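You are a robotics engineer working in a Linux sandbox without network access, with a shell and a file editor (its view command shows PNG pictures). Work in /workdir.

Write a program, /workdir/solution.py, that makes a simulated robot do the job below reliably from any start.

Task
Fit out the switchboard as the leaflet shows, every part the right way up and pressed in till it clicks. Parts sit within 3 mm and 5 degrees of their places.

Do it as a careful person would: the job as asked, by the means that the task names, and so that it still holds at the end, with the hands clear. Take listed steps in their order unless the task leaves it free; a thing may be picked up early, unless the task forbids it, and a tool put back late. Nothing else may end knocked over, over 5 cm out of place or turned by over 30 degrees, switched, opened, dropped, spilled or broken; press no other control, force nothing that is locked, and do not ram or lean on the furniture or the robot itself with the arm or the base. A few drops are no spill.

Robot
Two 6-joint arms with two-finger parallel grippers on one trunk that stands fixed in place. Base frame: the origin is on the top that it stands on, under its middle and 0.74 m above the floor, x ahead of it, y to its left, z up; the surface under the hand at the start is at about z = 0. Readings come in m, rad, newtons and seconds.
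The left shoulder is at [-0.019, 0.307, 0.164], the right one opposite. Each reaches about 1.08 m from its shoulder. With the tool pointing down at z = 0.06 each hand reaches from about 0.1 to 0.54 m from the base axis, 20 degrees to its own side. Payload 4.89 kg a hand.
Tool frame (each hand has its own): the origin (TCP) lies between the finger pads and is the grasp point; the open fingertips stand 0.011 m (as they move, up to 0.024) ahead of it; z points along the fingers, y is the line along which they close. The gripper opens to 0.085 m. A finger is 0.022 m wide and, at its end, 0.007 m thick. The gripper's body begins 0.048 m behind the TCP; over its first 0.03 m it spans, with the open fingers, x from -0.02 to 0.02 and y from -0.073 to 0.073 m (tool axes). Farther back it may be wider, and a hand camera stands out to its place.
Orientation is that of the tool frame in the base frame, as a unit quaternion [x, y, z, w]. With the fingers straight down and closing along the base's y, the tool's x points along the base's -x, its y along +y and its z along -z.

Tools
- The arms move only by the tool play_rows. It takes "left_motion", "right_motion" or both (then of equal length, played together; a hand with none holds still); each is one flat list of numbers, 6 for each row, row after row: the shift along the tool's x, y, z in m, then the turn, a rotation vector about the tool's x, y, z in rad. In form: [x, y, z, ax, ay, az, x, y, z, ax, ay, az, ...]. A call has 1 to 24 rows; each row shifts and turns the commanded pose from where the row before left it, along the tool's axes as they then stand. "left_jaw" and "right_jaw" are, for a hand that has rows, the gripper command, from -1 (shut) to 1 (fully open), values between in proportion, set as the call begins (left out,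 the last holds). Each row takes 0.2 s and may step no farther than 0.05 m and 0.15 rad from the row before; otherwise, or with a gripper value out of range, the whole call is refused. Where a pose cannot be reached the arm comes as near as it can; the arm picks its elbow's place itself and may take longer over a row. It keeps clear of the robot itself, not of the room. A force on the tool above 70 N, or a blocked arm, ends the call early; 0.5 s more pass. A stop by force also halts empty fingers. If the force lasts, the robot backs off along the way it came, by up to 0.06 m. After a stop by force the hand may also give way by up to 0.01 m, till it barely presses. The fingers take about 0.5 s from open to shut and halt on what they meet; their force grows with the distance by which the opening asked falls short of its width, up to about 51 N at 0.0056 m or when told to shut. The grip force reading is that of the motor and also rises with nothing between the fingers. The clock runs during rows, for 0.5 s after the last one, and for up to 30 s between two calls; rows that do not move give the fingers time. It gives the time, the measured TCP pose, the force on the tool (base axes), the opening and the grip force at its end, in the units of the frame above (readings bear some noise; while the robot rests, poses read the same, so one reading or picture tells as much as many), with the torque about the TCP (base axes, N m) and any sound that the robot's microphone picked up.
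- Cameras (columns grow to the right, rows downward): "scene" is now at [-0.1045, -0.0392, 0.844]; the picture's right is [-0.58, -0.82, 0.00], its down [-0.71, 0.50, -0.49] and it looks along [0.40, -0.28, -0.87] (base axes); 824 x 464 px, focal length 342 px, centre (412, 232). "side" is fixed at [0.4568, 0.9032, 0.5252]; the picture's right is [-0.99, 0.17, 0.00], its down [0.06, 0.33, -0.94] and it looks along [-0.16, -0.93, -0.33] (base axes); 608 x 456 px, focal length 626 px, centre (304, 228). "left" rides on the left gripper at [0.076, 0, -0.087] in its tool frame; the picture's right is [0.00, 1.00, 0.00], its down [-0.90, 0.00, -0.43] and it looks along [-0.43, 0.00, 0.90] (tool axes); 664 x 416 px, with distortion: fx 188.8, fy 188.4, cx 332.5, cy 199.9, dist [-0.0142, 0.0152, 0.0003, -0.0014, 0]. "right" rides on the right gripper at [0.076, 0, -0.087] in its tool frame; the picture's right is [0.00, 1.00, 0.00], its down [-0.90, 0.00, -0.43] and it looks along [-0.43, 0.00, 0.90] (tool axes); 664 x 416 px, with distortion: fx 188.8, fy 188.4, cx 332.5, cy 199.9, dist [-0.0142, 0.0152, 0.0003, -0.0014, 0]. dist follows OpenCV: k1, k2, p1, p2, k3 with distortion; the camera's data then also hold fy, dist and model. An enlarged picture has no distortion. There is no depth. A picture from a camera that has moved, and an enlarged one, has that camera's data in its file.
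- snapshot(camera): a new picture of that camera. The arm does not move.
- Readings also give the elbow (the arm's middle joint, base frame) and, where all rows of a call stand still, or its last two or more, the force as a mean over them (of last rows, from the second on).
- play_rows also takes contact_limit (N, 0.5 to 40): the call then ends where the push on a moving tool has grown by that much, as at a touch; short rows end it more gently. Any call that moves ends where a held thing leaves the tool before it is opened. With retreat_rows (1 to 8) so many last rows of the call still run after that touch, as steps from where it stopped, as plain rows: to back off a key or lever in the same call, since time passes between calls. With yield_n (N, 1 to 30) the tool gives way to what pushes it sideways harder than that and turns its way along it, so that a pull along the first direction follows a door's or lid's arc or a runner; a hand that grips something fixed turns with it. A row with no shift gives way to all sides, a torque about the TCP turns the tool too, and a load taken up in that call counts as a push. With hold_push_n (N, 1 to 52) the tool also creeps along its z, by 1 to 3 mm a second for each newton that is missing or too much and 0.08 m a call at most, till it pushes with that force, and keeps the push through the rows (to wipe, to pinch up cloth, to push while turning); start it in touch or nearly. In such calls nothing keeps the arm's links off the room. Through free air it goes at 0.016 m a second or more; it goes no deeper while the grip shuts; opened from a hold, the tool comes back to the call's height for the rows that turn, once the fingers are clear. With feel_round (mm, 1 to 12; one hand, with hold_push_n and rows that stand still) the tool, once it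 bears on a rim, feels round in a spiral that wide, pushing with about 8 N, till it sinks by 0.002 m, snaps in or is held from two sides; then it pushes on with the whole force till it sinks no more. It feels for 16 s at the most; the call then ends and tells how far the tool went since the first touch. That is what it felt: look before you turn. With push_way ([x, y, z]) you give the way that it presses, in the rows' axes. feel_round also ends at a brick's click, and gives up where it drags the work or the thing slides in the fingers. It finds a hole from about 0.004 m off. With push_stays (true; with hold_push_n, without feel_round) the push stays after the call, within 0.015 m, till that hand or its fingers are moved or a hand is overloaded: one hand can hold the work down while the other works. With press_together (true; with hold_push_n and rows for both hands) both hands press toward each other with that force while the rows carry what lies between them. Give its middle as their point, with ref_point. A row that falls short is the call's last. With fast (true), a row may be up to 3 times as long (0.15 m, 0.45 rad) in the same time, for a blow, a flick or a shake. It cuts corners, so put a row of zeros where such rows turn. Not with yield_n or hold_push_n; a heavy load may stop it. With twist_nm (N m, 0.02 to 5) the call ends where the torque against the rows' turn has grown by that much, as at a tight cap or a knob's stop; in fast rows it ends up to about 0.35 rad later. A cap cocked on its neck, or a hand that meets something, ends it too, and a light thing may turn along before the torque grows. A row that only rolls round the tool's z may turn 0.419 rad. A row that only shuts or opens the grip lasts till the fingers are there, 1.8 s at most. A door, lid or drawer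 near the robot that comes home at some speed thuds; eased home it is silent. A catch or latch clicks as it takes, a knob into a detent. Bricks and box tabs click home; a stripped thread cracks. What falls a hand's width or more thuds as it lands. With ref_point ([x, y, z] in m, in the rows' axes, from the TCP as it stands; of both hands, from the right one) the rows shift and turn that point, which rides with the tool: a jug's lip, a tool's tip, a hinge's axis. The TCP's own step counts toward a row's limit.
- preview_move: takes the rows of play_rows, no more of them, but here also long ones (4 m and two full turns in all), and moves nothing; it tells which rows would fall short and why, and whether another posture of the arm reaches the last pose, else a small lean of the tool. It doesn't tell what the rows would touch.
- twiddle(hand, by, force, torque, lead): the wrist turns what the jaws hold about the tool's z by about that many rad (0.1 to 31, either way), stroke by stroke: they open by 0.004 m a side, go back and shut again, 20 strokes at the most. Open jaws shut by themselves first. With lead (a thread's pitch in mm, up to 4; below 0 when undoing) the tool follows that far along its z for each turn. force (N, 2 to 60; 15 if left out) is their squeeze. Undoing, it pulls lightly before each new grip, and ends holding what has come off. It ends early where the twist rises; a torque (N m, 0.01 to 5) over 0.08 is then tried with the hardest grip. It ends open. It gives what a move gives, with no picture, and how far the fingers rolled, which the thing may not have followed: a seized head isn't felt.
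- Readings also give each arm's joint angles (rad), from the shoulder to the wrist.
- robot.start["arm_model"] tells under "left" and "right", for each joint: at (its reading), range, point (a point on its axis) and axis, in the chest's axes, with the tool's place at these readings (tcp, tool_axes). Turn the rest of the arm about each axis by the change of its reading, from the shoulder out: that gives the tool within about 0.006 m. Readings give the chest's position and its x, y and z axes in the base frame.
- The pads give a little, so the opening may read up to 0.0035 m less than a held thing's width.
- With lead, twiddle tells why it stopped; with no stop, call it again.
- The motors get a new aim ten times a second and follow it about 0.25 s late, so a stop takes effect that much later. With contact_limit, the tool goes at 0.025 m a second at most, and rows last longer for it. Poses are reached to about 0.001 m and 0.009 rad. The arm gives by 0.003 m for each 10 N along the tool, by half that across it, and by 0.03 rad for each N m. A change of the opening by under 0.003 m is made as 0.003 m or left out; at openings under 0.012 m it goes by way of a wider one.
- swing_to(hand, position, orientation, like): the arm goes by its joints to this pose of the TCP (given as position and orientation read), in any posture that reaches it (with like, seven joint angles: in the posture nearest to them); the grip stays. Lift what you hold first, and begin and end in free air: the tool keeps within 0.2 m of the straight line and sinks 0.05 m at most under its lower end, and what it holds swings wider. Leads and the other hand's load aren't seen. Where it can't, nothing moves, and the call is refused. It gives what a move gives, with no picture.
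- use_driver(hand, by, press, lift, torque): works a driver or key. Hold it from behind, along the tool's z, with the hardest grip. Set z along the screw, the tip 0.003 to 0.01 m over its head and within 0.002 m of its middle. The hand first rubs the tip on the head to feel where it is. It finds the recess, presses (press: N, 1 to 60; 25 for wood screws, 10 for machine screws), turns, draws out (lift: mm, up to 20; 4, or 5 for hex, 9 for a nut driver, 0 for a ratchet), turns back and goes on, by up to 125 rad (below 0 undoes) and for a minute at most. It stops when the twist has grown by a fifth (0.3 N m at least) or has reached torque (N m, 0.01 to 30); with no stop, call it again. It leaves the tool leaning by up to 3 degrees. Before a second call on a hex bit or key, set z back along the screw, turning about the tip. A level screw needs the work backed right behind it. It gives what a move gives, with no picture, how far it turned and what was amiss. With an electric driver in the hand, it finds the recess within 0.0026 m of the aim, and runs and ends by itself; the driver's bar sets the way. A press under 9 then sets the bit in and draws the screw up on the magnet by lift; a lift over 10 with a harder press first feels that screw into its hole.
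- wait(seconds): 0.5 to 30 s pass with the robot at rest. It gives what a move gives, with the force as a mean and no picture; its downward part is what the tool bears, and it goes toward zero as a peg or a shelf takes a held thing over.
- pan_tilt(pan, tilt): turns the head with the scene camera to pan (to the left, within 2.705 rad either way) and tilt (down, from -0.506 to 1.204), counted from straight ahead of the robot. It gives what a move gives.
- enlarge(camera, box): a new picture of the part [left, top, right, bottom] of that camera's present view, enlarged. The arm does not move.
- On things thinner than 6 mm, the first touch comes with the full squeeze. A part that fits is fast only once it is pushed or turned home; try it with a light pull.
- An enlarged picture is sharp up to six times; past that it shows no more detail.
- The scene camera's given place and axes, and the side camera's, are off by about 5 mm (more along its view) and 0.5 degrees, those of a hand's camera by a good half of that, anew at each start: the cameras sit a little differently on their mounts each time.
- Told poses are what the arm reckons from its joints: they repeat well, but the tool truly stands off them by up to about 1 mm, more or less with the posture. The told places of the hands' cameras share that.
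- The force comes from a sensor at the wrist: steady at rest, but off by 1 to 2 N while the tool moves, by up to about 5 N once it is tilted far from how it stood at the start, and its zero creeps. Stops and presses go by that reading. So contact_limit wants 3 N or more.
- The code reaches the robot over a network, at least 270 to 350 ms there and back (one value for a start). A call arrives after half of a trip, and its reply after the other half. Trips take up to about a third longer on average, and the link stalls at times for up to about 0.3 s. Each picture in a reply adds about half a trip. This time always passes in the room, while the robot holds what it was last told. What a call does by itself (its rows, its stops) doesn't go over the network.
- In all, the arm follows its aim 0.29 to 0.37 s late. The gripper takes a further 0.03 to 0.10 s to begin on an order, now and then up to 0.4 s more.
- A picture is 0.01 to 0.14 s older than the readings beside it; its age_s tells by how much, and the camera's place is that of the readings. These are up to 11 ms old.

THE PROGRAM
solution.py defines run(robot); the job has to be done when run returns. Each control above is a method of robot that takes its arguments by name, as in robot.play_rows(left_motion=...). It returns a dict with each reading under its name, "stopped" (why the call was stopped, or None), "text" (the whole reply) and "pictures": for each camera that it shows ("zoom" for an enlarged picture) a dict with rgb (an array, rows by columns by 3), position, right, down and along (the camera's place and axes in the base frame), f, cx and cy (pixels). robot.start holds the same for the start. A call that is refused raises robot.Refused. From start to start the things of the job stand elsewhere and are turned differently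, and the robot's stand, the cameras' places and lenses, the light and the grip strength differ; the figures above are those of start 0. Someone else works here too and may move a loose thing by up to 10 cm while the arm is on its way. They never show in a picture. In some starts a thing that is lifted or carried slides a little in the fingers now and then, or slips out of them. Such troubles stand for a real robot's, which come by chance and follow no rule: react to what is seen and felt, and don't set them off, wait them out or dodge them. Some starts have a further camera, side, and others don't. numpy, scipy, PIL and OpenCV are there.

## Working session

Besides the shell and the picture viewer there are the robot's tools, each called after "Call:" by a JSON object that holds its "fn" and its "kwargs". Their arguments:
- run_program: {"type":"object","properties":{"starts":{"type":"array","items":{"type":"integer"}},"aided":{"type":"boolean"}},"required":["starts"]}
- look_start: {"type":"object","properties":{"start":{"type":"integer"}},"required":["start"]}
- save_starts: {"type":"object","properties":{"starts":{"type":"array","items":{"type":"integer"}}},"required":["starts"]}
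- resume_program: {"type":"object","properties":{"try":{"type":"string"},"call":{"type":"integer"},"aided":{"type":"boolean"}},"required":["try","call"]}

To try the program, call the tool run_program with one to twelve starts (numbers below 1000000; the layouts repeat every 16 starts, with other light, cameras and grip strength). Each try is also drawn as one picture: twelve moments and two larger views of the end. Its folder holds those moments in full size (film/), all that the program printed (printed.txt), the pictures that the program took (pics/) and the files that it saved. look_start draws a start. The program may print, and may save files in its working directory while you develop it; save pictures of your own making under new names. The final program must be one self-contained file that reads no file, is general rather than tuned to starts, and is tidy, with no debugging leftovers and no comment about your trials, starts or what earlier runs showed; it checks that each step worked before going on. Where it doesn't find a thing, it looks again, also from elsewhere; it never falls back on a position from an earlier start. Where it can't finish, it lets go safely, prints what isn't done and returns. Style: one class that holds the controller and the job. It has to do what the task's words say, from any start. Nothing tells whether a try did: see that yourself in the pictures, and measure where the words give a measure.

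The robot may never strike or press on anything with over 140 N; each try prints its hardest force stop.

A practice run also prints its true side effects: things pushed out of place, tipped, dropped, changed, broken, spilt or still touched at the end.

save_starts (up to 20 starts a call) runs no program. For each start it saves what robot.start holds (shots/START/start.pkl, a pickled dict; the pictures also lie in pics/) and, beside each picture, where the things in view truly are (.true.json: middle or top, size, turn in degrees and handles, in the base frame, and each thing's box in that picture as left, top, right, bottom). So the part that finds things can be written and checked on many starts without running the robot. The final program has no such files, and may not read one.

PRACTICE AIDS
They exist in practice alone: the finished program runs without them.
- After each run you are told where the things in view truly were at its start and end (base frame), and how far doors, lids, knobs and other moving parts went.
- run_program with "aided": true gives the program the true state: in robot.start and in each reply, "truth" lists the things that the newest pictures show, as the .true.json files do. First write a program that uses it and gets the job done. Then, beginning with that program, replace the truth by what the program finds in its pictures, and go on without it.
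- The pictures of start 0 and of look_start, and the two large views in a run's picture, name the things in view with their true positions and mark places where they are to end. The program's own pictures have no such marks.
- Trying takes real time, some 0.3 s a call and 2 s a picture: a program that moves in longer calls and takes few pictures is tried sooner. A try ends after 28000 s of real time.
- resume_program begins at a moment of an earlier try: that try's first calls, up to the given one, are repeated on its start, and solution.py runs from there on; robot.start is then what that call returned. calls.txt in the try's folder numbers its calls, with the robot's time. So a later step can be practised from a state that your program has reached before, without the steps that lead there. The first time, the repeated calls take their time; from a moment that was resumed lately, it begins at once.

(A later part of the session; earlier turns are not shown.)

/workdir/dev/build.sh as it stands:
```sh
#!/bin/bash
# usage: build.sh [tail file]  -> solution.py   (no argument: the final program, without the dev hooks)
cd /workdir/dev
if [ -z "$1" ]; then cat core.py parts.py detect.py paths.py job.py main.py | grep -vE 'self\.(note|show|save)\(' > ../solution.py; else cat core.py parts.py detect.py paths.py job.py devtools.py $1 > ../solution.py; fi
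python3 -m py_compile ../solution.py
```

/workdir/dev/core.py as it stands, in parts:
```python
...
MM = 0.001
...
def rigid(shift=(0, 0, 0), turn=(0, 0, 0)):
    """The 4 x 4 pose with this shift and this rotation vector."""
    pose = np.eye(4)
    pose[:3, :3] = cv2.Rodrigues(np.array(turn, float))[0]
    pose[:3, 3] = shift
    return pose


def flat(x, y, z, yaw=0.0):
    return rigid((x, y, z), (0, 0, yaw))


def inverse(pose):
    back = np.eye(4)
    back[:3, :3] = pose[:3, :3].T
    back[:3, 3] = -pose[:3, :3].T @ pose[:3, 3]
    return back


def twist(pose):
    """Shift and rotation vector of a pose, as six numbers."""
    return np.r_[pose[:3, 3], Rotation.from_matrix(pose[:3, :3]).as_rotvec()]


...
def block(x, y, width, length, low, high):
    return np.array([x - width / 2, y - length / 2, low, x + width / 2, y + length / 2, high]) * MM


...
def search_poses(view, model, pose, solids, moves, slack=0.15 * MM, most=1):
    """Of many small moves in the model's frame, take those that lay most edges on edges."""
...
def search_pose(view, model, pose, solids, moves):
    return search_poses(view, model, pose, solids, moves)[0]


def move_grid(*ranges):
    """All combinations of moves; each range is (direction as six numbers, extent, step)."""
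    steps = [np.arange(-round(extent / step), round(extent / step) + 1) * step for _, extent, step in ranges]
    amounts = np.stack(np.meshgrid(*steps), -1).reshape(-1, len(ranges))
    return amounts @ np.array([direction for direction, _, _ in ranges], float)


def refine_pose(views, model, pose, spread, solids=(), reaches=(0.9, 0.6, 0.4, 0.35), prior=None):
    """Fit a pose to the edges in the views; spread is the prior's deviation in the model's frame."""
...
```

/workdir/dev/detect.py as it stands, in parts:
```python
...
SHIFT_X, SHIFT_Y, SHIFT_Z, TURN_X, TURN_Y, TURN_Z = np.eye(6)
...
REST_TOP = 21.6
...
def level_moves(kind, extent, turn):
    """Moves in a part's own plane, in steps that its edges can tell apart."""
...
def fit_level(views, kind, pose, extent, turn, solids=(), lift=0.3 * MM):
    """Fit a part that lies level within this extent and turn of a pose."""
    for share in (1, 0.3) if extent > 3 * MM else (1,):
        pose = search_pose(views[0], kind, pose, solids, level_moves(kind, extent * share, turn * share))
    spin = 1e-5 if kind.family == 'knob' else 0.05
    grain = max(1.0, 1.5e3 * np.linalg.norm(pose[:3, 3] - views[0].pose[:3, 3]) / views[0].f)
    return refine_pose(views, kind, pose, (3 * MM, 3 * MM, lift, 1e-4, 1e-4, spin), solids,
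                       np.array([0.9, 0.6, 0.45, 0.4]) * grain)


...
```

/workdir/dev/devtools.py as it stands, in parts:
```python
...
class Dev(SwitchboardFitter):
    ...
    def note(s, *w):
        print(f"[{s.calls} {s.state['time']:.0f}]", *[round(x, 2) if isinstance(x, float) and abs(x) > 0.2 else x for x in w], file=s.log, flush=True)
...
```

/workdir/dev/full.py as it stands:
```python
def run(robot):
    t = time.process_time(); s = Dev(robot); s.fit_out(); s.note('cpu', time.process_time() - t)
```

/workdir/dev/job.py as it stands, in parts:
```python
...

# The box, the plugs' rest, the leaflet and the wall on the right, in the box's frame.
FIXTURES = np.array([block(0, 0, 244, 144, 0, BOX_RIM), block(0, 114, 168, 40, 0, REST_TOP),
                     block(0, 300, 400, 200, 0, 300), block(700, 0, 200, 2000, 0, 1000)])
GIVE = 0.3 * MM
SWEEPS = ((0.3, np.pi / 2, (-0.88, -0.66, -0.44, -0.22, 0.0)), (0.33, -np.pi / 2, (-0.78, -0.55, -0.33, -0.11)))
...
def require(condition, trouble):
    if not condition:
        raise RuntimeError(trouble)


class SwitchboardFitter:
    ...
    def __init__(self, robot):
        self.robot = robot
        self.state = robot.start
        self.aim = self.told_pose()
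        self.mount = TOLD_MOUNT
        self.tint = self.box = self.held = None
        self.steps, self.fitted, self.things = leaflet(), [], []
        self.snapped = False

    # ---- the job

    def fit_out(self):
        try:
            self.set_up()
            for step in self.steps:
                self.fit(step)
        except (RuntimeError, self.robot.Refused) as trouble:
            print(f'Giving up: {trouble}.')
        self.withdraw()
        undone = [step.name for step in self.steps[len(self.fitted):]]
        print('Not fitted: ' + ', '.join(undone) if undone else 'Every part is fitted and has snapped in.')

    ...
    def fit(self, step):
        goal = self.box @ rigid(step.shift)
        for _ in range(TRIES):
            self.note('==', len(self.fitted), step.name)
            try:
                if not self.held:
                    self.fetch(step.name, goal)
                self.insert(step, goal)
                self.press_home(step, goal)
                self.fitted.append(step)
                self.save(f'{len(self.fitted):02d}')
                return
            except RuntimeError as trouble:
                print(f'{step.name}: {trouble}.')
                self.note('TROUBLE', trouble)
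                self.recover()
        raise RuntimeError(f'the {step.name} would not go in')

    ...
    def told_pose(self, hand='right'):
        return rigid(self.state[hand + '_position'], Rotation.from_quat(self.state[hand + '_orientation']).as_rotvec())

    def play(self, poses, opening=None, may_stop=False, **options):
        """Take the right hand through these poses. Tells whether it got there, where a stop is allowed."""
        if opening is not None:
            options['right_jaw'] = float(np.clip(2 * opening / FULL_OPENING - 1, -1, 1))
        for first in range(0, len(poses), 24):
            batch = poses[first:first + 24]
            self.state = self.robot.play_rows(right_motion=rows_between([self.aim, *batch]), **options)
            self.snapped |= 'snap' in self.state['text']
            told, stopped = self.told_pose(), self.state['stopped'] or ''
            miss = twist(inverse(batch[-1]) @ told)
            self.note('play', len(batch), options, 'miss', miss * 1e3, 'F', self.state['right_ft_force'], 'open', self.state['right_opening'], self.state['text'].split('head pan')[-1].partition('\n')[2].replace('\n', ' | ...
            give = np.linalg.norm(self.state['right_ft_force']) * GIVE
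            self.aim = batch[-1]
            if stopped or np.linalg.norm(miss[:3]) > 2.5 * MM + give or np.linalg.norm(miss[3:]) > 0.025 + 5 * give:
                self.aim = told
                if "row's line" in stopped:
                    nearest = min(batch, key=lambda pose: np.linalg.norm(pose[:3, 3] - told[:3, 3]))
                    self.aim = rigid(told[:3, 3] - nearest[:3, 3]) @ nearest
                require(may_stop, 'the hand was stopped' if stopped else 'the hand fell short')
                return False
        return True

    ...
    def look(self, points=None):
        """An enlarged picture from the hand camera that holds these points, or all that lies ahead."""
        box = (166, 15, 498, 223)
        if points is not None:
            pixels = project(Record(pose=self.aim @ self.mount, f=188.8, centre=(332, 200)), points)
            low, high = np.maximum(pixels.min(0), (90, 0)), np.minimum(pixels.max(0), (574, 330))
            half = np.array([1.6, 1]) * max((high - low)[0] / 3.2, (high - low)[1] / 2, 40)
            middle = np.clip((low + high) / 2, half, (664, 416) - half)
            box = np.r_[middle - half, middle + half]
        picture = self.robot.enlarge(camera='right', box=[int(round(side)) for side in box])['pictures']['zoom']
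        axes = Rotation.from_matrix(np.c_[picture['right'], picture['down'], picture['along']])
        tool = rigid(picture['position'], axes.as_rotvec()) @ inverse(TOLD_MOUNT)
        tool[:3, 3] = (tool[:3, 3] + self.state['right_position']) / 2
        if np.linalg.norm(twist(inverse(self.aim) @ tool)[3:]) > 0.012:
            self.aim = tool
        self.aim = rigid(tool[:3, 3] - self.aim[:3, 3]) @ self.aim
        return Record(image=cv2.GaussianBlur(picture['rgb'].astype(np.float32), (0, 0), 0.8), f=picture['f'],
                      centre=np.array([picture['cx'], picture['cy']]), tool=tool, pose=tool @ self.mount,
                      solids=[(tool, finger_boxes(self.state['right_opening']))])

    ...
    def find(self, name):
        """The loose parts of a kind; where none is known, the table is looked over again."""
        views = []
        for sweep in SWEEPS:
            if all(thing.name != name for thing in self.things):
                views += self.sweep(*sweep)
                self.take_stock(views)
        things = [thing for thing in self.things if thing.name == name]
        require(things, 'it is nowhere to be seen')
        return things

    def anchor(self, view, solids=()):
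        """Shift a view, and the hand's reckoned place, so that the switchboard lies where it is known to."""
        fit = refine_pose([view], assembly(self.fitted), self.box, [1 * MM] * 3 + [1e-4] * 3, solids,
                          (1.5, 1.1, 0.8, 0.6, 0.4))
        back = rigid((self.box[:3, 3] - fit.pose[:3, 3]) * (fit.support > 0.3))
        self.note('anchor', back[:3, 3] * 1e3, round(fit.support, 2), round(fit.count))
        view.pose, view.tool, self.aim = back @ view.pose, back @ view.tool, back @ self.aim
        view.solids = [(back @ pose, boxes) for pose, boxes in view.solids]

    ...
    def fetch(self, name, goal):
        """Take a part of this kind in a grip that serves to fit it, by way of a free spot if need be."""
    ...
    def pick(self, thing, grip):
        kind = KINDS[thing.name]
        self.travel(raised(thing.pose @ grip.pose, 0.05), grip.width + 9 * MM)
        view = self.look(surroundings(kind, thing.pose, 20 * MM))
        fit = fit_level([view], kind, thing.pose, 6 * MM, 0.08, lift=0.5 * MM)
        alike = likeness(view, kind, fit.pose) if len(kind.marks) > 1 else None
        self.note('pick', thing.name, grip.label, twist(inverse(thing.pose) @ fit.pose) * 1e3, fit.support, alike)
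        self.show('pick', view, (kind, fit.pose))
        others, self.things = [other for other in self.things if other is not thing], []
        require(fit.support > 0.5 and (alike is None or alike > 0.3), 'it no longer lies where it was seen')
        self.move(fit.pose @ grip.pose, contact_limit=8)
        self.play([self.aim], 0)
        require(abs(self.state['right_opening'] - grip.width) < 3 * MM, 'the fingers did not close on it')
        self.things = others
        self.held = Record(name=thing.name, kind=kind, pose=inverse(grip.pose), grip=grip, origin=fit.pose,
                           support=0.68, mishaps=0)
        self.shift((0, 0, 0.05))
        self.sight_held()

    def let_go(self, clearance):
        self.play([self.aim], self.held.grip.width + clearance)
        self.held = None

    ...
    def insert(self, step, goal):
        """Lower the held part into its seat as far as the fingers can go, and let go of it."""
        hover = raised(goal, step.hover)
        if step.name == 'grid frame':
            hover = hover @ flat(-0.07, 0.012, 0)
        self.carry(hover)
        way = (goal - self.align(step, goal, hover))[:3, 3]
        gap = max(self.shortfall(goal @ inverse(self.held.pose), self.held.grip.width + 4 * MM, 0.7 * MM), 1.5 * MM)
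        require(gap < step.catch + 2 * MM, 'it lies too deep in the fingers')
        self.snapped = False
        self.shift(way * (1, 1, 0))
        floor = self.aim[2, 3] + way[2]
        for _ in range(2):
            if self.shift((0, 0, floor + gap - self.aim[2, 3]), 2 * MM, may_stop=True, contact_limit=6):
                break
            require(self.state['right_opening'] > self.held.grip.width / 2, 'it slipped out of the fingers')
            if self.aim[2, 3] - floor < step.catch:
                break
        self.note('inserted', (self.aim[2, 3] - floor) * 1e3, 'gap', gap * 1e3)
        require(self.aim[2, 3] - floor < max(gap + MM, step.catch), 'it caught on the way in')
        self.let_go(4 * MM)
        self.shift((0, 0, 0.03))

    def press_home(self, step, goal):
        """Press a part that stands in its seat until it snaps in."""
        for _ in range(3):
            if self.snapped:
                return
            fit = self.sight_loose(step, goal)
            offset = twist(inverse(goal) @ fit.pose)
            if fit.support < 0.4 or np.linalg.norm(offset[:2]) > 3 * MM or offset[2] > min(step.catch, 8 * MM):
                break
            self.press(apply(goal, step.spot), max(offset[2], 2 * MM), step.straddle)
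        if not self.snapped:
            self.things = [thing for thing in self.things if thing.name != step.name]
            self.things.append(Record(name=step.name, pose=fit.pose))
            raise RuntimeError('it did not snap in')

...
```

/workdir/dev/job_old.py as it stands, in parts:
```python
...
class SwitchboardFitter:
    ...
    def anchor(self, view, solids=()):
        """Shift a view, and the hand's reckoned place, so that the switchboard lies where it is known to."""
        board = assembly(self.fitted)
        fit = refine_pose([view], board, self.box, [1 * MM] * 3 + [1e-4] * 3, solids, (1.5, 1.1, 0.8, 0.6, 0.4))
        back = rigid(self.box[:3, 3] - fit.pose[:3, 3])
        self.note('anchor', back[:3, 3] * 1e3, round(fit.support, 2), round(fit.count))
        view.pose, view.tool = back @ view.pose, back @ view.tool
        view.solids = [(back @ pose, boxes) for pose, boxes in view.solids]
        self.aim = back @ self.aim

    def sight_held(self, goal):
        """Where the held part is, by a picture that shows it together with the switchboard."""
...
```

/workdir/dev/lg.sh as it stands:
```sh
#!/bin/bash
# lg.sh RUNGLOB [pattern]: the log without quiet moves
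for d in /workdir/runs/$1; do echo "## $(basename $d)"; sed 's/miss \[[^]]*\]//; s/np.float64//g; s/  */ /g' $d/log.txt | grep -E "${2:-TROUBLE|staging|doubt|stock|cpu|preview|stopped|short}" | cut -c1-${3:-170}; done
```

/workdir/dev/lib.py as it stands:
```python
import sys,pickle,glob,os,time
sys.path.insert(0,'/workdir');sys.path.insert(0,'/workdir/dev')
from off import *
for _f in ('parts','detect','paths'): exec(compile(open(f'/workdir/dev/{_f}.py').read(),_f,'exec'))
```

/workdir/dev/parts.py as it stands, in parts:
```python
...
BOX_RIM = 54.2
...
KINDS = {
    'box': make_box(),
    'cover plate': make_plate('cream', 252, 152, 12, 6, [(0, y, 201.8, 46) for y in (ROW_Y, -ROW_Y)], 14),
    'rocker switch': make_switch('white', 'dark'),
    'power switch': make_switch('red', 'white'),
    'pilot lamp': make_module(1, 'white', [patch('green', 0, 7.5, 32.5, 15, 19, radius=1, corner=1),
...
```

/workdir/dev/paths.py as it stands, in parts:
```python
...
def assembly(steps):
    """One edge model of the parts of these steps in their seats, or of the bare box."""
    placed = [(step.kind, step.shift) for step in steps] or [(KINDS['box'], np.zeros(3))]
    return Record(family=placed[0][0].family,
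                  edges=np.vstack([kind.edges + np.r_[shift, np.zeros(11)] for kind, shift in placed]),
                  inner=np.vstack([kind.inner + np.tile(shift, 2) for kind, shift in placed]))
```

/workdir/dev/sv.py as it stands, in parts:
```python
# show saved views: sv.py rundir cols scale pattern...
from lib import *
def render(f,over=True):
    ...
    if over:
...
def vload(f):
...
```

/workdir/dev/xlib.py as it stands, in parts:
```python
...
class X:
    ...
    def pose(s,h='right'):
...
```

Call:
{"fn": "run_program", "kwargs": {"starts": [2,0,1,4]}}

```text
start 2: the program ran to its end; ended at 243 s after 157 calls; force stops 0; side effects: none; picture: runs/024_start2/film.png
truly, at the start (base frame, m): grid frame middle [0.359, -0.117, 0.007], turned -82.0 degrees; pilot lamp module middle [0.089, -0.541, 0.016], turned -80.0 degrees; rocker switch module middle [0.2, -0.177, 0.017], turned -95.0 degrees; rocker switch module middle [0.15, -0.672, 0.017], turned -97.0 degrees; rocker switch module middle [0.225, -0.137, 0.017], turned -87.0 degrees; bell push module middle [0.142, -0.089, 0.017], turned -127.0 degrees; fan regulator module middle [0.165, 0.07, 0.02], turned -115.0 degrees; dimmer module middle [0.296, 0.058, 0.02], turned -104.0 degrees; power switch module middle [0.162, -0.745, 0.017], turned -63.0 degrees; socket module middle [0.172, -0.898, 0.015], turned -66.0 degrees; rocker switch module middle [0.212, -0.608, 0.017], turned -53.0 degrees; rocker switch module middle [0.208, -0.055, 0.017], turned -58.0 degrees; charging port module middle [0.137, -0.23, 0.015], turned -66.0 degrees; power switch module middle [0.214, -0.686, 0.017], turned -85.0 degrees; socket module middle [0.295, -0.876, 0.015],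 turned -105.0 degrees; cover plate middle [0.37, -0.667, 0.006], turned -82.0 degrees
truly, at the end (base frame, m): grid frame middle [0.358, -0.116, 0.007], turned -82.0 degrees; pilot lamp module middle [0.089, -0.541, 0.016], turned -80.0 degrees; rocker switch module middle [0.2, -0.177, 0.017], turned -95.0 degrees; rocker switch module middle [0.15, -0.672, 0.017], turned -97.0 degrees; rocker switch module middle [0.225, -0.137, 0.017], turned -87.0 degrees; bell push module middle [0.142, -0.089, 0.017], turned -127.0 degrees; fan regulator module middle [0.165, 0.07, 0.02], turned -115.0 degrees; dimmer module middle [0.296, 0.058, 0.02], turned -104.0 degrees; power switch module middle [0.162, -0.745, 0.017], turned -63.0 degrees; socket module middle [0.172, -0.898, 0.015], turned -66.0 degrees; rocker switch module middle [0.212, -0.608, 0.017], turned -53.0 degrees; rocker switch module middle [0.208, -0.055, 0.017], turned -58.0 degrees; charging port module middle [0.137, -0.23, 0.015], turned -66.0 degrees; power switch module middle [0.214, -0.686, 0.017], turned -85.0 degrees; socket module middle [0.295, -0.876, 0.015], turned -105.0 degrees; cover plate middle [0.37, -0.667, 0.006], turned -82.0 degrees
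grid frame: it lies too deep in the fingers.
grid frame: it lies too deep in the fingers.
grid frame: it lies too deep in the fingers.
grid frame: it lies too deep in the fingers.
grid frame: it lies too deep in the fingers.
grid frame: it lies too deep in the fingers.
grid frame: it lies too deep in the fingers.
grid frame: it lies too deep in the fingers.
grid frame: it lies too deep in the fingers.
grid frame: it lies too deep in the fingers.
Giving up: the grid frame would not go in.
Not fitted: grid frame, pilot lamp, rocker switch, rocker switch, rocker switch, bell push, fan regulator, dimmer, power switch, white socket, rocker switch, rocker switch, charging port, power switch, grey socket, cover plate, blue knob, orange knob, phone adaptor, night light

start 0: the program ran to its end; ended at 229 s after 155 calls; force stops 0; side effects: none; picture: runs/024_start0/film.png
truly, at the start (base frame, m): grid frame middle [0.339, -0.131, 0.007], turned -87.0 degrees; pilot lamp module middle [0.121, -0.626, 0.016], turned -66.0 degrees; rocker switch module middle [0.213, -0.243, 0.017], turned -90.0 degrees; rocker switch module middle [0.221, -0.738, 0.017], turned -107.0 degrees; rocker switch module middle [0.141, -0.127, 0.017], turned -95.0 degrees; bell push module middle [0.139, -0.085, 0.017], turned -80.0 degrees; fan regulator module middle [0.121, -0.007, 0.02], turned -86.0 degrees; dimmer module middle [0.167, 0.064, 0.02], turned -90.0 degrees; power switch module middle [0.202, -0.82, 0.017], turned -76.0 degrees; socket module middle [0.141, -0.744, 0.015], turned -120.0 degrees; rocker switch module middle [0.197, -0.628, 0.017], turned -63.0 degrees; rocker switch module middle [0.205, -0.089, 0.017], turned -114.0 degrees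; charging port module middle [0.138, -0.194, 0.015], turned -74.0 degrees; power switch module middle [0.188, -0.684, 0.017], turned -95.0 degrees; socket module middle [0.283, -0.899, 0.015], turned -123.0 degrees; cover plate middle [0.344, -0.688, 0.006], turned -91.0 degrees
truly, at the end (base frame, m): grid frame middle [0.339, -0.13, 0.007], turned -87.0 degrees; pilot lamp module middle [0.121, -0.626, 0.016], turned -66.0 degrees; rocker switch module middle [0.213, -0.243, 0.017], turned -90.0 degrees; rocker switch module middle [0.221, -0.738, 0.017], turned -107.0 degrees; rocker switch module middle [0.141, -0.127, 0.017], turned -95.0 degrees; bell push module middle [0.139, -0.085, 0.017], turned -80.0 degrees; fan regulator module middle [0.121, -0.007, 0.02], turned -86.0 degrees; dimmer module middle [0.167, 0.064, 0.02], turned -90.0 degrees; power switch module middle [0.202, -0.82, 0.017], turned -76.0 degrees; socket module middle [0.141, -0.744, 0.015], turned -120.0 degrees; rocker switch module middle [0.197, -0.628, 0.017], turned -63.0 degrees; rocker switch module middle [0.205, -0.089, 0.017], turned -114.0 degrees; charging port module middle [0.138, -0.194, 0.015], turned -74.0 degrees; power switch module middle [0.188, -0.684, 0.017], turned -95.0 degrees; socket module middle [0.283, -0.899, 0.015], turned -123.0 degrees; cover plate middle [0.344, -0.688, 0.006], turned -91.0 degrees
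grid frame: it lies too deep in the fingers.
grid frame: it lies too deep in the fingers.
grid frame: it lies too deep in the fingers.
grid frame: it lies too deep in the fingers.
grid frame: it lies too deep in the fingers.
grid frame: it lies too deep in the fingers.
grid frame: it lies too deep in the fingers.
grid frame: it lies too deep in the fingers.
grid frame: it lies too deep in the fingers.
grid frame: it lies too deep in the fingers.
Giving up: the grid frame would not go in.
Not fitted: grid frame, pilot lamp, rocker switch, rocker switch, rocker switch, bell push, fan regulator, dimmer, power switch, white socket, rocker switch, rocker switch, charging port, power switch, grey socket, cover plate, blue knob, orange knob, phone adaptor, night light

start 1: the program ran to its end; ended at 241 s after 157 calls; force stops 0; side effects: none; picture: runs/024_start1/film.png
truly, at the start (base frame, m): grid frame middle [0.328, -0.124, 0.007], turned -93.0 degrees; pilot lamp module middle [0.11, -0.586, 0.016], turned -99.0 degrees; rocker switch module middle [0.205, -0.233, 0.017], turned -103.0 degrees; rocker switch module middle [0.114, -0.695, 0.017], turned -97.0 degrees; rocker switch module middle [0.12, -0.11, 0.017], turned -115.0 degrees; bell push module middle [0.141, -0.03, 0.017], turned -90.0 degrees; fan regulator module middle [0.091, 0.028, 0.02], turned -86.0 degrees; dimmer module middle [0.229, 0.058, 0.02], turned -87.0 degrees; power switch module middle [0.293, -0.838, 0.017], turned -74.0 degrees; socket module middle [0.085, -0.806, 0.015], turned -123.0 degrees; rocker switch module middle [0.175, -0.585, 0.017], turned -76.0 degrees; rocker switch module middle [0.196, -0.143, 0.017], turned -81.0 degrees; charging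 port module middle [0.134, -0.209, 0.015], turned -60.0 degrees; power switch module middle [0.183, -0.693, 0.017], turned -88.0 degrees; socket module middle [0.197, -0.859, 0.015], turned -113.0 degrees; cover plate middle [0.346, -0.672, 0.006], turned -89.0 degrees
truly, at the end (base frame, m): grid frame middle [0.329, -0.124, 0.007], turned -92.0 degrees; pilot lamp module middle [0.11, -0.586, 0.016], turned -99.0 degrees; rocker switch module middle [0.205, -0.233, 0.017], turned -103.0 degrees; rocker switch module middle [0.114, -0.695, 0.017], turned -97.0 degrees; rocker switch module middle [0.12, -0.11, 0.017], turned -115.0 degrees; bell push module middle [0.141, -0.03, 0.017], turned -90.0 degrees; fan regulator module middle [0.091, 0.028, 0.02], turned -86.0 degrees; dimmer module middle [0.229, 0.058, 0.02], turned -87.0 degrees; power switch module middle [0.293, -0.838, 0.017], turned -74.0 degrees; socket module middle [0.085, -0.806, 0.015], turned -123.0 degrees; rocker switch module middle [0.175, -0.585, 0.017], turned -76.0 degrees; rocker switch module middle [0.196, -0.143, 0.017], turned -81.0 degrees; charging port module middle [0.134, -0.209, 0.015], turned -60.0 degrees; power switch module middle [0.183, -0.693, 0.017], turned -88.0 degrees; socket module middle [0.197, -0.859, 0.015], turned -113.0 degrees; cover plate middle [0.346, -0.672, 0.006], turned -89.0 degrees
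grid frame: it lies too deep in the fingers.
grid frame: it lies too deep in the fingers.
grid frame: it lies too deep in the fingers.
grid frame: it lies too deep in the fingers.
grid frame: it lies too deep in the fingers.
grid frame: it lies too deep in the fingers.
grid frame: it lies too deep in the fingers.
grid frame: it lies too deep in the fingers.
grid frame: it lies too deep in the fingers.
grid frame: it lies too deep in the fingers.
Giving up: the grid frame would not go in.
Not fitted: grid frame, pilot lamp, rocker switch, rocker switch, rocker switch, bell push, fan regulator, dimmer, power switch, white socket, rocker switch, rocker switch, charging port, power switch, grey socket, cover plate, blue knob, orange knob, phone adaptor, night light

start 4: the program ran to its end; ended at 236 s after 157 calls; force stops 0; side effects: none; picture: runs/024_start4/film.png
truly, at the start (base frame, m): grid frame middle [0.334, -0.214, 0.007], turned -85.0 degrees; pilot lamp module middle [0.093, -0.681, 0.016], turned -98.0 degrees; rocker switch module middle [0.205, -0.283, 0.017], turned -75.0 degrees; rocker switch module middle [0.131, -0.775, 0.017], turned -102.0 degrees; rocker switch module middle [0.151, -0.212, 0.017], turned -112.0 degrees; bell push module middle [0.114, -0.125, 0.017], turned -52.0 degrees; fan regulator module middle [0.134, -0.023, 0.02], turned -108.0 degrees; dimmer module middle [0.242, -0.019, 0.02], turned -57.0 degrees; power switch module middle [0.229, -0.832, 0.017], turned -98.0 degrees; socket module middle [0.076, -0.856, 0.015], turned -84.0 degrees; rocker switch module middle [0.167, -0.672, 0.017], turned -56.0 degrees; rocker switch module middle [0.212, -0.14, 0.017], turned -110.0 degrees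; charging port module middle [0.116, -0.292, 0.015], turned -85.0 degrees; power switch module middle [0.258, -0.759, 0.017], turned -102.0 degrees; socket module middle [0.279, -0.889, 0.015], turned -100.0 degrees; cover plate middle [0.423, -0.781, 0.006], turned -86.0 degrees
truly, at the end (base frame, m): grid frame middle [0.335, -0.211, 0.007], turned -85.0 degrees; pilot lamp module middle [0.093, -0.681, 0.016], turned -98.0 degrees; rocker switch module middle [0.205, -0.283, 0.017], turned -75.0 degrees; rocker switch module middle [0.131, -0.775, 0.017], turned -102.0 degrees; rocker switch module middle [0.151, -0.212, 0.017], turned -112.0 degrees; bell push module middle [0.114, -0.125, 0.017], turned -52.0 degrees; fan regulator module middle [0.134, -0.023, 0.02], turned -108.0 degrees; dimmer module middle [0.242, -0.019, 0.02], turned -57.0 degrees; power switch module middle [0.229, -0.832, 0.017], turned -98.0 degrees; socket module middle [0.076, -0.856, 0.015], turned -84.0 degrees; rocker switch module middle [0.167, -0.672, 0.017], turned -56.0 degrees; rocker switch module middle [0.212, -0.14, 0.017], turned -110.0 degrees; charging port module middle [0.116, -0.292, 0.015], turned -85.0 degrees; power switch module middle [0.258, -0.759, 0.017], turned -102.0 degrees; socket module middle [0.279, -0.889, 0.015], turned -100.0 degrees; cover plate middle [0.423, -0.781, 0.006], turned -86.0 degrees
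grid frame: it lies too deep in the fingers.
grid frame: it lies too deep in the fingers.
grid frame: it lies too deep in the fingers.
grid frame: it lies too deep in the fingers.
grid frame: it lies too deep in the fingers.
grid frame: it lies too deep in the fingers.
grid frame: it lies too deep in the fingers.
grid frame: it lies too deep in the fingers.
grid frame: it lies too deep in the fingers.
grid frame: it lies too deep in the fingers.
Giving up: the grid frame would not go in.
Not fitted: grid frame, pilot lamp, rocker switch, rocker switch, rocker switch, bell push, fan regulator, dimmer, power switch, white socket, rocker switch, rocker switch, charging port, power switch, grey socket, cover plate, blue knob, orange knob, phone adaptor, night light
```

```bash
cd /workdir/dev && python3 - <<'E'
s=open('job.py').read()
s=s.replace('''FIXTURES = np.array([block(0, 0, 244, 144, 0, BOX_RIM), block(0, 114, 168, 40, 0, REST_TOP),
''','''FIXTURES = np.array([*KINDS['box'].inner, block(0, 0, 280, 176, 0, 10), block(0, 114, 168, 40, 0, REST_TOP),
''')
s=s.replace("# The box, the plugs' rest","# The box and its board, the plugs' rest")
open('job.py','w').write(s)
E
./build.sh full.py
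```

```text
(no output)
```

Call:
{"fn": "run_program", "kwargs": {"starts": [0]}}

```text
start 0: the program ran to its end; ended at 1029 s after 527 calls; force stops 0; side effects: none; picture: runs/025_start0/film.png
truly, at the start (base frame, m): grid frame middle [0.339, -0.131, 0.007], turned -87.0 degrees; pilot lamp module middle [0.121, -0.626, 0.016], turned -66.0 degrees; rocker switch module middle [0.213, -0.243, 0.017], turned -90.0 degrees; rocker switch module middle [0.221, -0.738, 0.017], turned -107.0 degrees; rocker switch module middle [0.141, -0.127, 0.017], turned -95.0 degrees; bell push module middle [0.139, -0.085, 0.017], turned -80.0 degrees; fan regulator module middle [0.121, -0.007, 0.02], turned -86.0 degrees; dimmer module middle [0.167, 0.064, 0.02], turned -90.0 degrees; power switch module middle [0.202, -0.82, 0.017], turned -76.0 degrees; socket module middle [0.141, -0.744, 0.015], turned -120.0 degrees; rocker switch module middle [0.197, -0.628, 0.017], turned -63.0 degrees; rocker switch module middle [0.205, -0.089, 0.017], turned -114.0 degrees; charging port module middle [0.138, -0.194, 0.015], turned -74.0 degrees; power switch module middle [0.188, -0.684, 0.017], turned -95.0 degrees; socket module middle [0.283, -0.899, 0.015], turned -123.0 degrees; cover plate middle [0.344, -0.688, 0.006], turned -91.0 degrees
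truly, at the end (base frame, m): grid frame middle [0.273, -0.4, 0.051], turned -90.0 degrees; pilot lamp module middle [0.303, -0.311, 0.052], turned -90.0 degrees; rocker switch module middle [0.243, -0.378, 0.053], turned -91.0 degrees; rocker switch module middle [0.303, -0.355, 0.053], turned -90.0 degrees; rocker switch module middle [0.303, -0.333, 0.053], turned -90.0 degrees; bell push module middle [0.303, -0.4, 0.053], turned -90.0 degrees; fan regulator module middle [0.303, -0.433, 0.056], turned -90.0 degrees; dimmer module middle [0.303, -0.478, 0.056], turned -90.0 degrees; power switch module middle [0.243, -0.311, 0.053], turned -90.0 degrees; socket module middle [0.243, -0.344, 0.051], turned -90.0 degrees; rocker switch module middle [0.243, -0.4, 0.053], turned -90.0 degrees; rocker switch module middle [0.303, -0.378, 0.053], turned -90.0 degrees; charging port module middle [0.243, -0.422, 0.052], turned -90.0 degrees; power switch module middle [0.188, -0.684, 0.017], turned -95.0 degrees; socket module middle [0.283, -0.899, 0.015], turned -123.0 degrees; cover plate middle [0.344, -0.688, 0.006], turned -91.0 degrees
grid frame: it no longer lies where it was seen.
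grid frame: it caught on the way in.
charging port: the hand fell short.
charging port: it is nowhere to be seen.
charging port: it is nowhere to be seen.
charging port: it is nowhere to be seen.
charging port: it is nowhere to be seen.
charging port: it is nowhere to be seen.
charging port: it is nowhere to be seen.
charging port: it is nowhere to be seen.
charging port: it is nowhere to be seen.
charging port: it is nowhere to be seen.
Giving up: the charging port would not go in.
Not fitted: charging port, power switch, grey socket, cover plate, blue knob, orange knob, phone adaptor, night light
```

```bash
cd /workdir; dev/lg.sh '025*'
```

```text
## 025_start0
[18 34] stock 20 of 20
[22 52] TROUBLE it no longer lies where it was seen
[35 69] stock 20 of 20
[51 112] play 12 {'contact_limit': 6} F [1.2, -0.5, -1.2] open 0.0237 stopped in row 10 (right hand): the force on the tool changed by as much as was asked; the commanded
[52 113] play 5 {'contact_limit': 6} F [0.8, -0.9, -0.2] open 0.0237 stopped in row 2 (right hand): the force on the tool changed by as much as was asked; the commanded p
[52 113] TROUBLE it caught on the way in
[145 263] doubt 0.87
[211 374] doubt 0.76
[235 411] doubt 0.77
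[262 457] play 16 {'contact_limit': 6} F [2.0, -0.9, -0.6] open 0.0448 stopped in row 16 (right hand): the force on the tool changed by as much as was asked; the commande
[334 567] TROUBLE the hand fell short
[347 585] stock 7 of 8
[355 606] stock 7 of 8
[355 606] TROUBLE it is nowhere to be seen
[368 638] stock 7 of 8
[376 657] stock 7 of 8
[376 657] TROUBLE it is nowhere to be seen
[389 687] stock 7 of 8
[397 708] stock 7 of 8
[397 708] TROUBLE it is nowhere to be seen
[410 738] stock 7 of 8
[418 758] stock 7 of 8
[418 758] TROUBLE it is nowhere to be seen
[431 789] stock 7 of 8
[439 808] stock 7 of 8
[439 808] TROUBLE it is nowhere to be seen
[452 839] stock 7 of 8
[460 859] stock 7 of 8
[460 859] TROUBLE it is nowhere to be seen
[473 889] stock 7 of 8
[481 909] stock 7 of 8
[481 909] TROUBLE it is nowhere to be seen
[494 939] stock 7 of 8
[502 959] stock 7 of 8
[502 959] TROUBLE it is nowhere to be seen
[515 989] stock 7 of 8
[523 1009] stock 7 of 8
[523 1009] TROUBLE it is nowhere to be seen
[527 1029] cpu 191.97
```

```bash
cd /workdir; dev/lg.sh '025*' '^\[(2[12]|4[6-9]|5[0-9]|6[0-7]|32[6-9]|33[0-6]) ' 150 | grep -v 'play . {} F \[-\?[01]'; grep '^\[334 ' runs/025_start0/log.txt | head -1| cut -c1-200;  dev/lg.sh '025*' 'pick|loose|pressed' 110 | sed 's/^\[[0-9 ]*\]//' | paste - - - | sed -n 4,20p | cut -c1-260
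```

```text
## 025_start0
[21 52] play 14 {'right_jaw': -0.22658823529411765} F [0.9, -0.3, 0.7] open 0.0333 
[22 52] pick grid frame (270, 0, 25) [ 0.84 -1.28 0.27 0.01 -0. 1.07] 0.39 0.33
[22 52] TROUBLE it no longer lies where it was seen
[46 96] held [ 0.06 -0.3 -0.44 3.62 3.2 0.04] 0.84 624
[48 107] play 5 {'contact_limit': 6} F [0.8, 0.5, -0.9] open 0.0237 
[49 107] held [ 0.04 -0.27 -0.43 3.61 2.62 -0.04] 0.86 624
[49 107] anchor [-0. -0. -0.] 0.29 88
[49 107] at [-70.13 12.11 24.41 -0.25 -4.96 1.75]
[51 112] play 12 {'contact_limit': 6} F [1.2, -0.5, -1.2] open 0.0237 stopped in row 10 (right hand): the force on the tool changed by as much as was 
[52 113] play 5 {'contact_limit': 6} F [0.8, -0.9, -0.2] open 0.0237 stopped in row 2 (right hand): the force on the tool changed by as much as was as
[52 113] inserted 10.51 gap 1.5
[52 113] TROUBLE it caught on the way in
[54 115] == 0 grid frame
[57 117] held [-0. -0.08 -0.75 17.99 4.79 -0.82] 0.87 584
[59 122] play 2 {'contact_limit': 6} F [0.8, -0.4, -0.9] open 0.0237 
[60 122] held [-0. -0.06 -0.75 18.06 4.9 -0.24] 0.87 586
[60 122] anchor [ 1.06 -0.11 -1.24] 0.79 87
[60 122] at [-70.15 12.67 22.24 1.74 -4.53 3.31]
[62 124] held [ 0. -0.08 -0.72 17.8 4.79 -0.26] 0.87 586
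[62 124] anchor [ 1.15 -0.09 -1.43] 0.81 90
[62 124] at [-69.54 12.04 24.74 2.81 -4.21 -1.85]
[64 129] play 12 {'contact_limit': 6} F [1.1, 0.1, -0.4] open 0.0237 
[64 129] inserted 1.5 gap 1.5
[65 131] play 1 {'right_jaw': -0.3442352941176471} F [1.2, 0.2, 0.3] open 0.0285 
[67 132] anchor [ 1.3 -0. -0.21] 0.96 57
[67 132] loose [ 0.37 0.23 2.07 0.88 1.22 -2.01] [(0.82), (0.83), (0.38)] 0.08313111829730108
[326 557] play 13 {'contact_limit': 6} F [5.5, -1.6, 0.4] open 0.0216 
[326 557] inserted 11.76 gap 11.76
[327 558] play 1 {'right_jaw': -0.39364705882352946} F [2.0, -0.3, -0.2] open 0.0253 
[329 559] anchor [ 0.53 0.08 -1.56] 0.83 277
[329 559] loose [ -0.45 -0.6 4.05 -13.8 -1.32 5.55] [(0.77), (0.81), (0.79)] 0.61
[330 561] play 2 {'right_jaw': -1.0} F [2.0, -0.1, -0.9] open 0.0 
[333 566] pressed 0.91 [-1.7, 1.3, 12.9] False
[334 567] TROUBLE the hand fell short
[336 570] play 1 {'right_jaw': -0.5294117647058824} F [1.6, 0.2, -0.4] open 0.02 
[334 567] play 1 {} miss [-1.37  0.3   3.34 -1.73 -2.25 -0.14] F [1.9, 0.0, -0.2] open 0.0 
 loose [-0.21 -0.03 1.46 3.2 7.73 -1.33] [(0.92), (0.93), (0.45)] 0.84	 pressed -2.69 [-9.5, -2.4, 26.9] True	 pick rocker switch (180, 0, 0) [-1.14 0.46 0.76 -0. -0. -5.14] 0.85 0.97
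 loose [-0.02 0.29 1.62 3.27 -7.15 1.94] [(0.66), (0.66), (0.27)] 0.77	 pressed -2.49 [-7.1, 1.4, 23.1] True	 pick rocker switch (180, 0, 0) [-0.87 0.26 0.83 0. -0. -5.86] 0.9 0.87
 loose [-0.11 0.07 1.59 5.45 -6.96 -5.97] [(0.65), (0.64), (0.4)] 0.75	 pressed -2.39 [-4.0, 1.1, 13.2] True	 pick bell push (0, 0, 0) [ 0.87 -0.58 0.65 0. -0. 3.63] 0.98 0.79
 loose [-0.15 0.39 1.47 3.01 2.71 1.34] [(0.8), (0.8), (0.32)] 0.75	 pressed 0.014050376777541285 [-8.9, 2.5, 31.7] True	 pick fan regulator (0, 0, 0) [ 1.16 0.47 1.06 0. 0. -4.75] 0.96 0.78
 loose [ 0.13 -0.26 1.87 -4.15 -4.17 -8.98] [(0.94), (0.94), (0.52)] 0.7	 pressed -0.24 [-8.3, 3.1, 31.9] True	 pick dimmer (0, 0, 0) [ 1.06 0.28 0.12 0. -0. 6.44] 0.76 0.77
 loose [-0.26 0.1 1.1 2.12 -4.5 -4.31] [(0.84), (0.84), (0.35)] 0.68	 pressed -0.03916970020469146 [-4.5, 3.4, 18.1] True	 pick power switch (180, -8, 0) [-0.24 -0.2 0.62 0. -0. -1.45] 0.94 0.9
 loose [-0.07 0.17 1.22 6.62 -4.84 1.33] [(0.8), (0.8), (0.29)] 0.86	 pressed -2.79 [-7.5, 0.5, 27.3] True	 pick white socket (0, 8, 0) [ 1.05 -0.05 1.37 0. 0. -0.53] 0.93 0.96
 loose [ 0.1 0.03 1.84 1.83 3.16 -0.54] [(0.97), (0.97), (0.65)] 0.9	 pressed -0.59 [-10.5, 2.9, 31.3] True	 pick rocker switch (0, 24, 0) [ 0.04 0.13 0.6 -0. 0. -5.16] 0.84 0.76
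 loose [ 0.25 0.14 1.62 6.76 1.05 -12.76] [(0.88), (0.89), (0.9)] 0.27	 pressed -2.49 [-5.5, 2.1, 22.5] True	 pick rocker switch (270, 16, 0) [ 0.74 0.52 0.61 0. -0. 1.02] 0.91 0.88
 loose [ 0.26 0.17 0.97 15.96 -7.87 -3.02] [(1.0), (1.0), (0.58)] 0.88	 pressed -2.49 [-9.5, 4.2, 35.9] True	 pick charging port (270, 16, 0) [ 0.7 0.38 0.04 0. -0. 17.88] 0.84 0.52
 loose [ -0.45 -0.6 4.05 -13.8 -1.32 5.55] [(0.77), (0.81), (0.79)] 0.61	 pressed 0.91 [-1.7, 1.3, 12.9] False	
```

```bash
cd /workdir; grep -E '^\[(31[6-9]|32[0-9]|33[0-4]) ' runs/025_start0/log.txt | sed 's/  */ /g' | cut -c1-150; cd dev; python3 sv.py 025 4 0.6 0022_ 0049_ 0060_ 0329_
```

```text
[317 542] play 9 {'right_jaw': -0.276} miss [-1.25 -0.16 -2.31 -0.84 -2.13 -0.01] F [1.8, -0.1, -0.6] open 0.0307 
[318 542] pick charging port (270, 16, 0) [ 0.7 0.38 0.04 0. -0. 17.88] 0.84 0.52
[319 545] play 2 {'contact_limit': 8} miss [ 0.31 -0.42 0.16 0.44 0.58 -0.51] F [1.6, -0.2, -0.3] open 0.0307 
[320 547] play 1 {'right_jaw': -1.0} miss [ 0.39 -0.51 -0.03 0.17 0.62 1.45] F [1.6, -0.4, -0.3] open 0.0216 
[321 548] play 2 {} miss [ 0.35 -0.45 -0.35 0.17 0.62 1.45] F [1.5, -0.7, -1.5] open 0.0216 
[322 548] held [ 0.13 0.64 -0.49 -9.16 1.42 2.3 ] 0.78 78
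[323 552] play 11 {} miss [ 0.39 -0.17 -0.14 1.21 2.67 -0.22] F [1.2, -0.1, -0.7] open 0.0216 
[324 552] held [ 0.01 0.64 -0.29 -7.35 0.15 0.54] 0.83 82
[324 552] anchor [ 0.48 0.24 -1.7 ] 0.82 301
[324 552] at [-0.03 -0.05 35.78 -0.09 -3.55 -1.94]
[325 553] play 1 {} miss [ 0.96 -0.16 -1.46 1.21 2.67 -0.22] F [1.3, -0.2, -0.8] open 0.0216 
[326 557] play 13 {'contact_limit': 6} miss [ 0.32 0.84 -1.76 3.46 -1.29 -1.93] F [5.5, -1.6, 0.4] open 0.0216 
[326 557] inserted 11.76 gap 11.76
[327 558] play 1 {'right_jaw': -0.39364705882352946} miss [-0.05 0.64 -0.83 2.11 -1.29 7.98] F [2.0, -0.3, -0.2] open 0.0253 
[328 559] play 1 {} miss [ 0.61 1.44 -0.54 4.09 -3.28 8.25] F [1.4, -0.1, -1.4] open 0.0253 
[329 559] anchor [ 0.53 0.08 -1.56] 0.83 277
[329 559] loose [ -0.45 -0.6 4.05 -13.8 -1.32 5.55] [np.float64(0.77), np.float64(0.81), np.float64(0.79)] 0.61
[330 561] play 2 {'right_jaw': -1.0} miss [ 1.2 -0.2 -2.01 0.25 -2.25 0.14] F [2.0, -0.1, -0.9] open 0.0 
[331 563] play 4 {} miss [ 1.02 -0.5 -1.75 0.25 -2.25 0.14] F [1.7, -0.3, -0.6] open 0.0 
[332 564] play 4 {} miss [ 1.27 -0.3 -2.61 0.25 -2.25 0.14] F [1.4, 0.1, 1.4] open 0.0 
[333 566] play 4 {} miss [ 2. -0.5 -6.25 0.25 -2.25 0.14] F [-1.7, 1.3, 12.9] open 0.0 
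[333 566] pressed 0.91 [-1.7, 1.3, 12.9] False
[334 567] play 1 {} miss [-1.37 0.3 3.34 -1.73 -2.25 -0.14] F [1.9, 0.0, -0.2] open 0.0 
[334 567] TROUBLE the hand fell short
4
```

View /workdir/tmp/a.png

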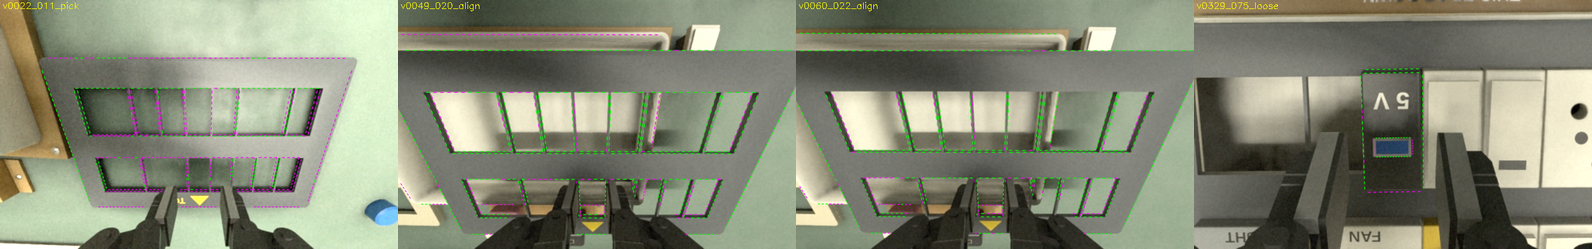

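```bash
cd /workdir/dev && python3 - <<'E'
s=open('job.py').read()
def rep(a,b):
    global s
    assert s.count(a)==1,(s.count(a),a)
    s=s.replace(a,b)
rep('''        self.aim = self.told_pose()
        self.mount''','''        self.drift = np.zeros(3)
        self.aim = self.told_pose()
        self.mount''')
rep("        self.snapped = False\n\n    # ---- the job","        self.placed = self.snapped = False\n\n    # ---- the job")
rep('''        return rigid(self.state[hand + '_position'], Rotation.from_quat(self.state[hand + '_orientation']).as_rotvec())''',
'''        turn = Rotation.from_quat(self.state[hand + '_orientation']).as_rotvec()
        return rigid(self.state[hand + '_position'] + self.drift, turn)''')
rep("tool[:3, 3] = (tool[:3, 3] + self.state['right_position']) / 2","tool[:3, 3] = (tool[:3, 3] + self.state['right_position']) / 2 + self.drift")
rep('''        fit = refine_pose([view], assembly(self.fitted), self.box, [1 * MM] * 3 + [1e-4] * 3, solids,
                          (1.5, 1.1, 0.8, 0.6, 0.4))
        back = rigid((self.box[:3, 3] - fit.pose[:3, 3]) * (fit.support > 0.3))
        self.note('anchor', back[:3, 3] * 1e3, round(fit.support, 2), round(fit.count))
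''','''        board = assembly(self.fitted)
        moves = move_grid(*[(way, 2.4 * MM, 0.4 * MM) for way in (SHIFT_X, SHIFT_Y, SHIFT_Z)])
        starts = [self.box, *search_poses(view, board, self.box, solids, moves, most=2)]
        fit = max((refine_pose([view], board, start, [1 * MM] * 3 + [1e-4] * 3, solids, (1.1, 0.8, 0.6, 0.4), self.box)
                   for start in starts), key=lambda fit: fit.support)
        drift = np.clip(self.drift + (self.box - fit.pose)[:3, 3] * (fit.support > 0.35), -3 * MM, 3 * MM)
        back, self.drift = rigid(drift - self.drift), drift
        self.note('anchor', back[:3, 3] * 1e3, drift * 1e3, round(fit.support, 2), round(fit.count))
''')
rep("np.linalg.norm(miss[:3]) > 2.5 * MM + give","np.linalg.norm(miss[:3]) > 3 * MM + give")
rep("GIVE = 0.3 * MM","GIVE = 0.45 * MM")
rep('''                self.aim = told
                if "row's''','''                self.note('TEXT', stopped, '|', self.state['text'].split('time')[0][:300])
                self.aim = told
                if "row's''')
rep('''                if not self.held:
                    self.fetch(step.name, goal)
                self.insert(step, goal)
                self.press_home(step, goal)
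                self.fitted.append(step)
''','''                if not (self.held or self.placed):
                    self.fetch(step.name, goal)
                if self.held:
                    self.insert(step, goal)
                self.press_home(step, goal)
                self.fitted.append(step)
''')
rep('''        self.let_go(4 * MM)
''','''        self.let_go(4 * MM)
        self.placed = True
''')
rep('''            if self.snapped:
                return
''','''            if self.snapped:
                break
''')
rep('''        if not self.snapped:
            self.things''','''        self.placed = False
        if not self.snapped:
            self.things''')
rep('''        require(things, 'it is nowhere to be seen')
''','''        if not things:
            raise LookupError(f'no {name} is to be seen')
''')
rep('''        except (RuntimeError, self.robot.Refused) as trouble:
            print(f'Giving up''','''        except (RuntimeError, LookupError, self.robot.Refused) as trouble:
            print(f'Giving up''')
rep("6 * MM, 0.08, lift=0.5 * MM)","6 * MM, 0.08, lift=1.2 * MM)")
rep("fit.support > 0.5 and (alike is None or alike > 0.3)","fit.support > 0.45 and (alike is None or alike > 0.2)")
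open('job.py','w').write(s)
s=open('detect.py').read()
rep("        pose = search_pose(views[0], kind, pose, solids, level_moves(kind, extent * share, turn * share))\n",
"        pose = search_pose(views[0], kind, pose, solids, level_moves(kind, extent * share, turn * share))\n    if lift > 0.5 * MM:\n        moves = move_grid(*[(way, 2 * lift, 0.4 * MM) for way in (SHIFT_X, SHIFT_Y, SHIFT_Z)])\n        pose = search_pose(views[0], kind, pose, solids, moves)\n")
open('detect.py','w').write(s)
E
cat > q5.py <<'E'
from sv import *
for f in sorted(glob.glob('../runs/025_start0/*pick.pkl')):
    v,it=vload(f);k,p=it[0];p0=p.copy();p0[2,3]=0;p0=p0@flat(.002,-.002,0,.02)
    r=fit_level([v],k,p0,6*MM,.08,lift=1.2*MM);print(f[-18:],twist(inverse(p)@r.pose)*1e3,round(r.pose[2,3]*1e3,2),round(r.support,2))
E
python3 q5.py; ./build.sh full.py
```

```text
v0022_011_pick.pkl [-1.03 -0.18  1.35  0.    0.    0.92] 1.55 0.8
v0039_017_pick.pkl [-0.   -0.01  0.04  0.    0.   -0.03] 1.19 0.79
v0077_025_pick.pkl [-0.32 -0.02  0.94 -0.   -0.    0.14] 1.54 0.94
v0097_029_pick.pkl [0.21 0.   0.45 0.   0.   0.11] 1.3 0.9
v0118_033_pick.pkl [-0.41  0.08  0.96  0.   -0.   -1.11] 1.75 0.93
v0139_037_pick.pkl [-0.28  0.03  0.63  0.   -0.    0.28] 1.53 0.91
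v0163_042_pick.pkl [0.18 0.   0.37 0.   0.   0.16] 1.01 0.98
v0184_046_pick.pkl [ 0.16 -0.01  0.34  0.    0.   -0.31] 1.49 0.97
v0205_050_pick.pkl [ 0.01 -0.    0.02  0.   -0.   -0.09] 0.09 0.76
v0229_055_pick.pkl [-0.23  0.02  0.44  0.   -0.   -1.25] 1.04 0.96
v0254_060_pick.pkl [ 0.29 -0.02  0.82  0.   -0.   -2.03] 2.25 0.93
v0275_064_pick.pkl [ 0.18  0.    0.94  0.    0.   -0.43] 1.57 0.92
v0296_068_pick.pkl [-0.02 -0.38  1.23  0.   -0.    0.79] 1.87 1.0
v0318_072_pick.pkl [ -0.19   0.44  -1.7   -0.    -0.   -14.7 ] -1.66 0.74
```

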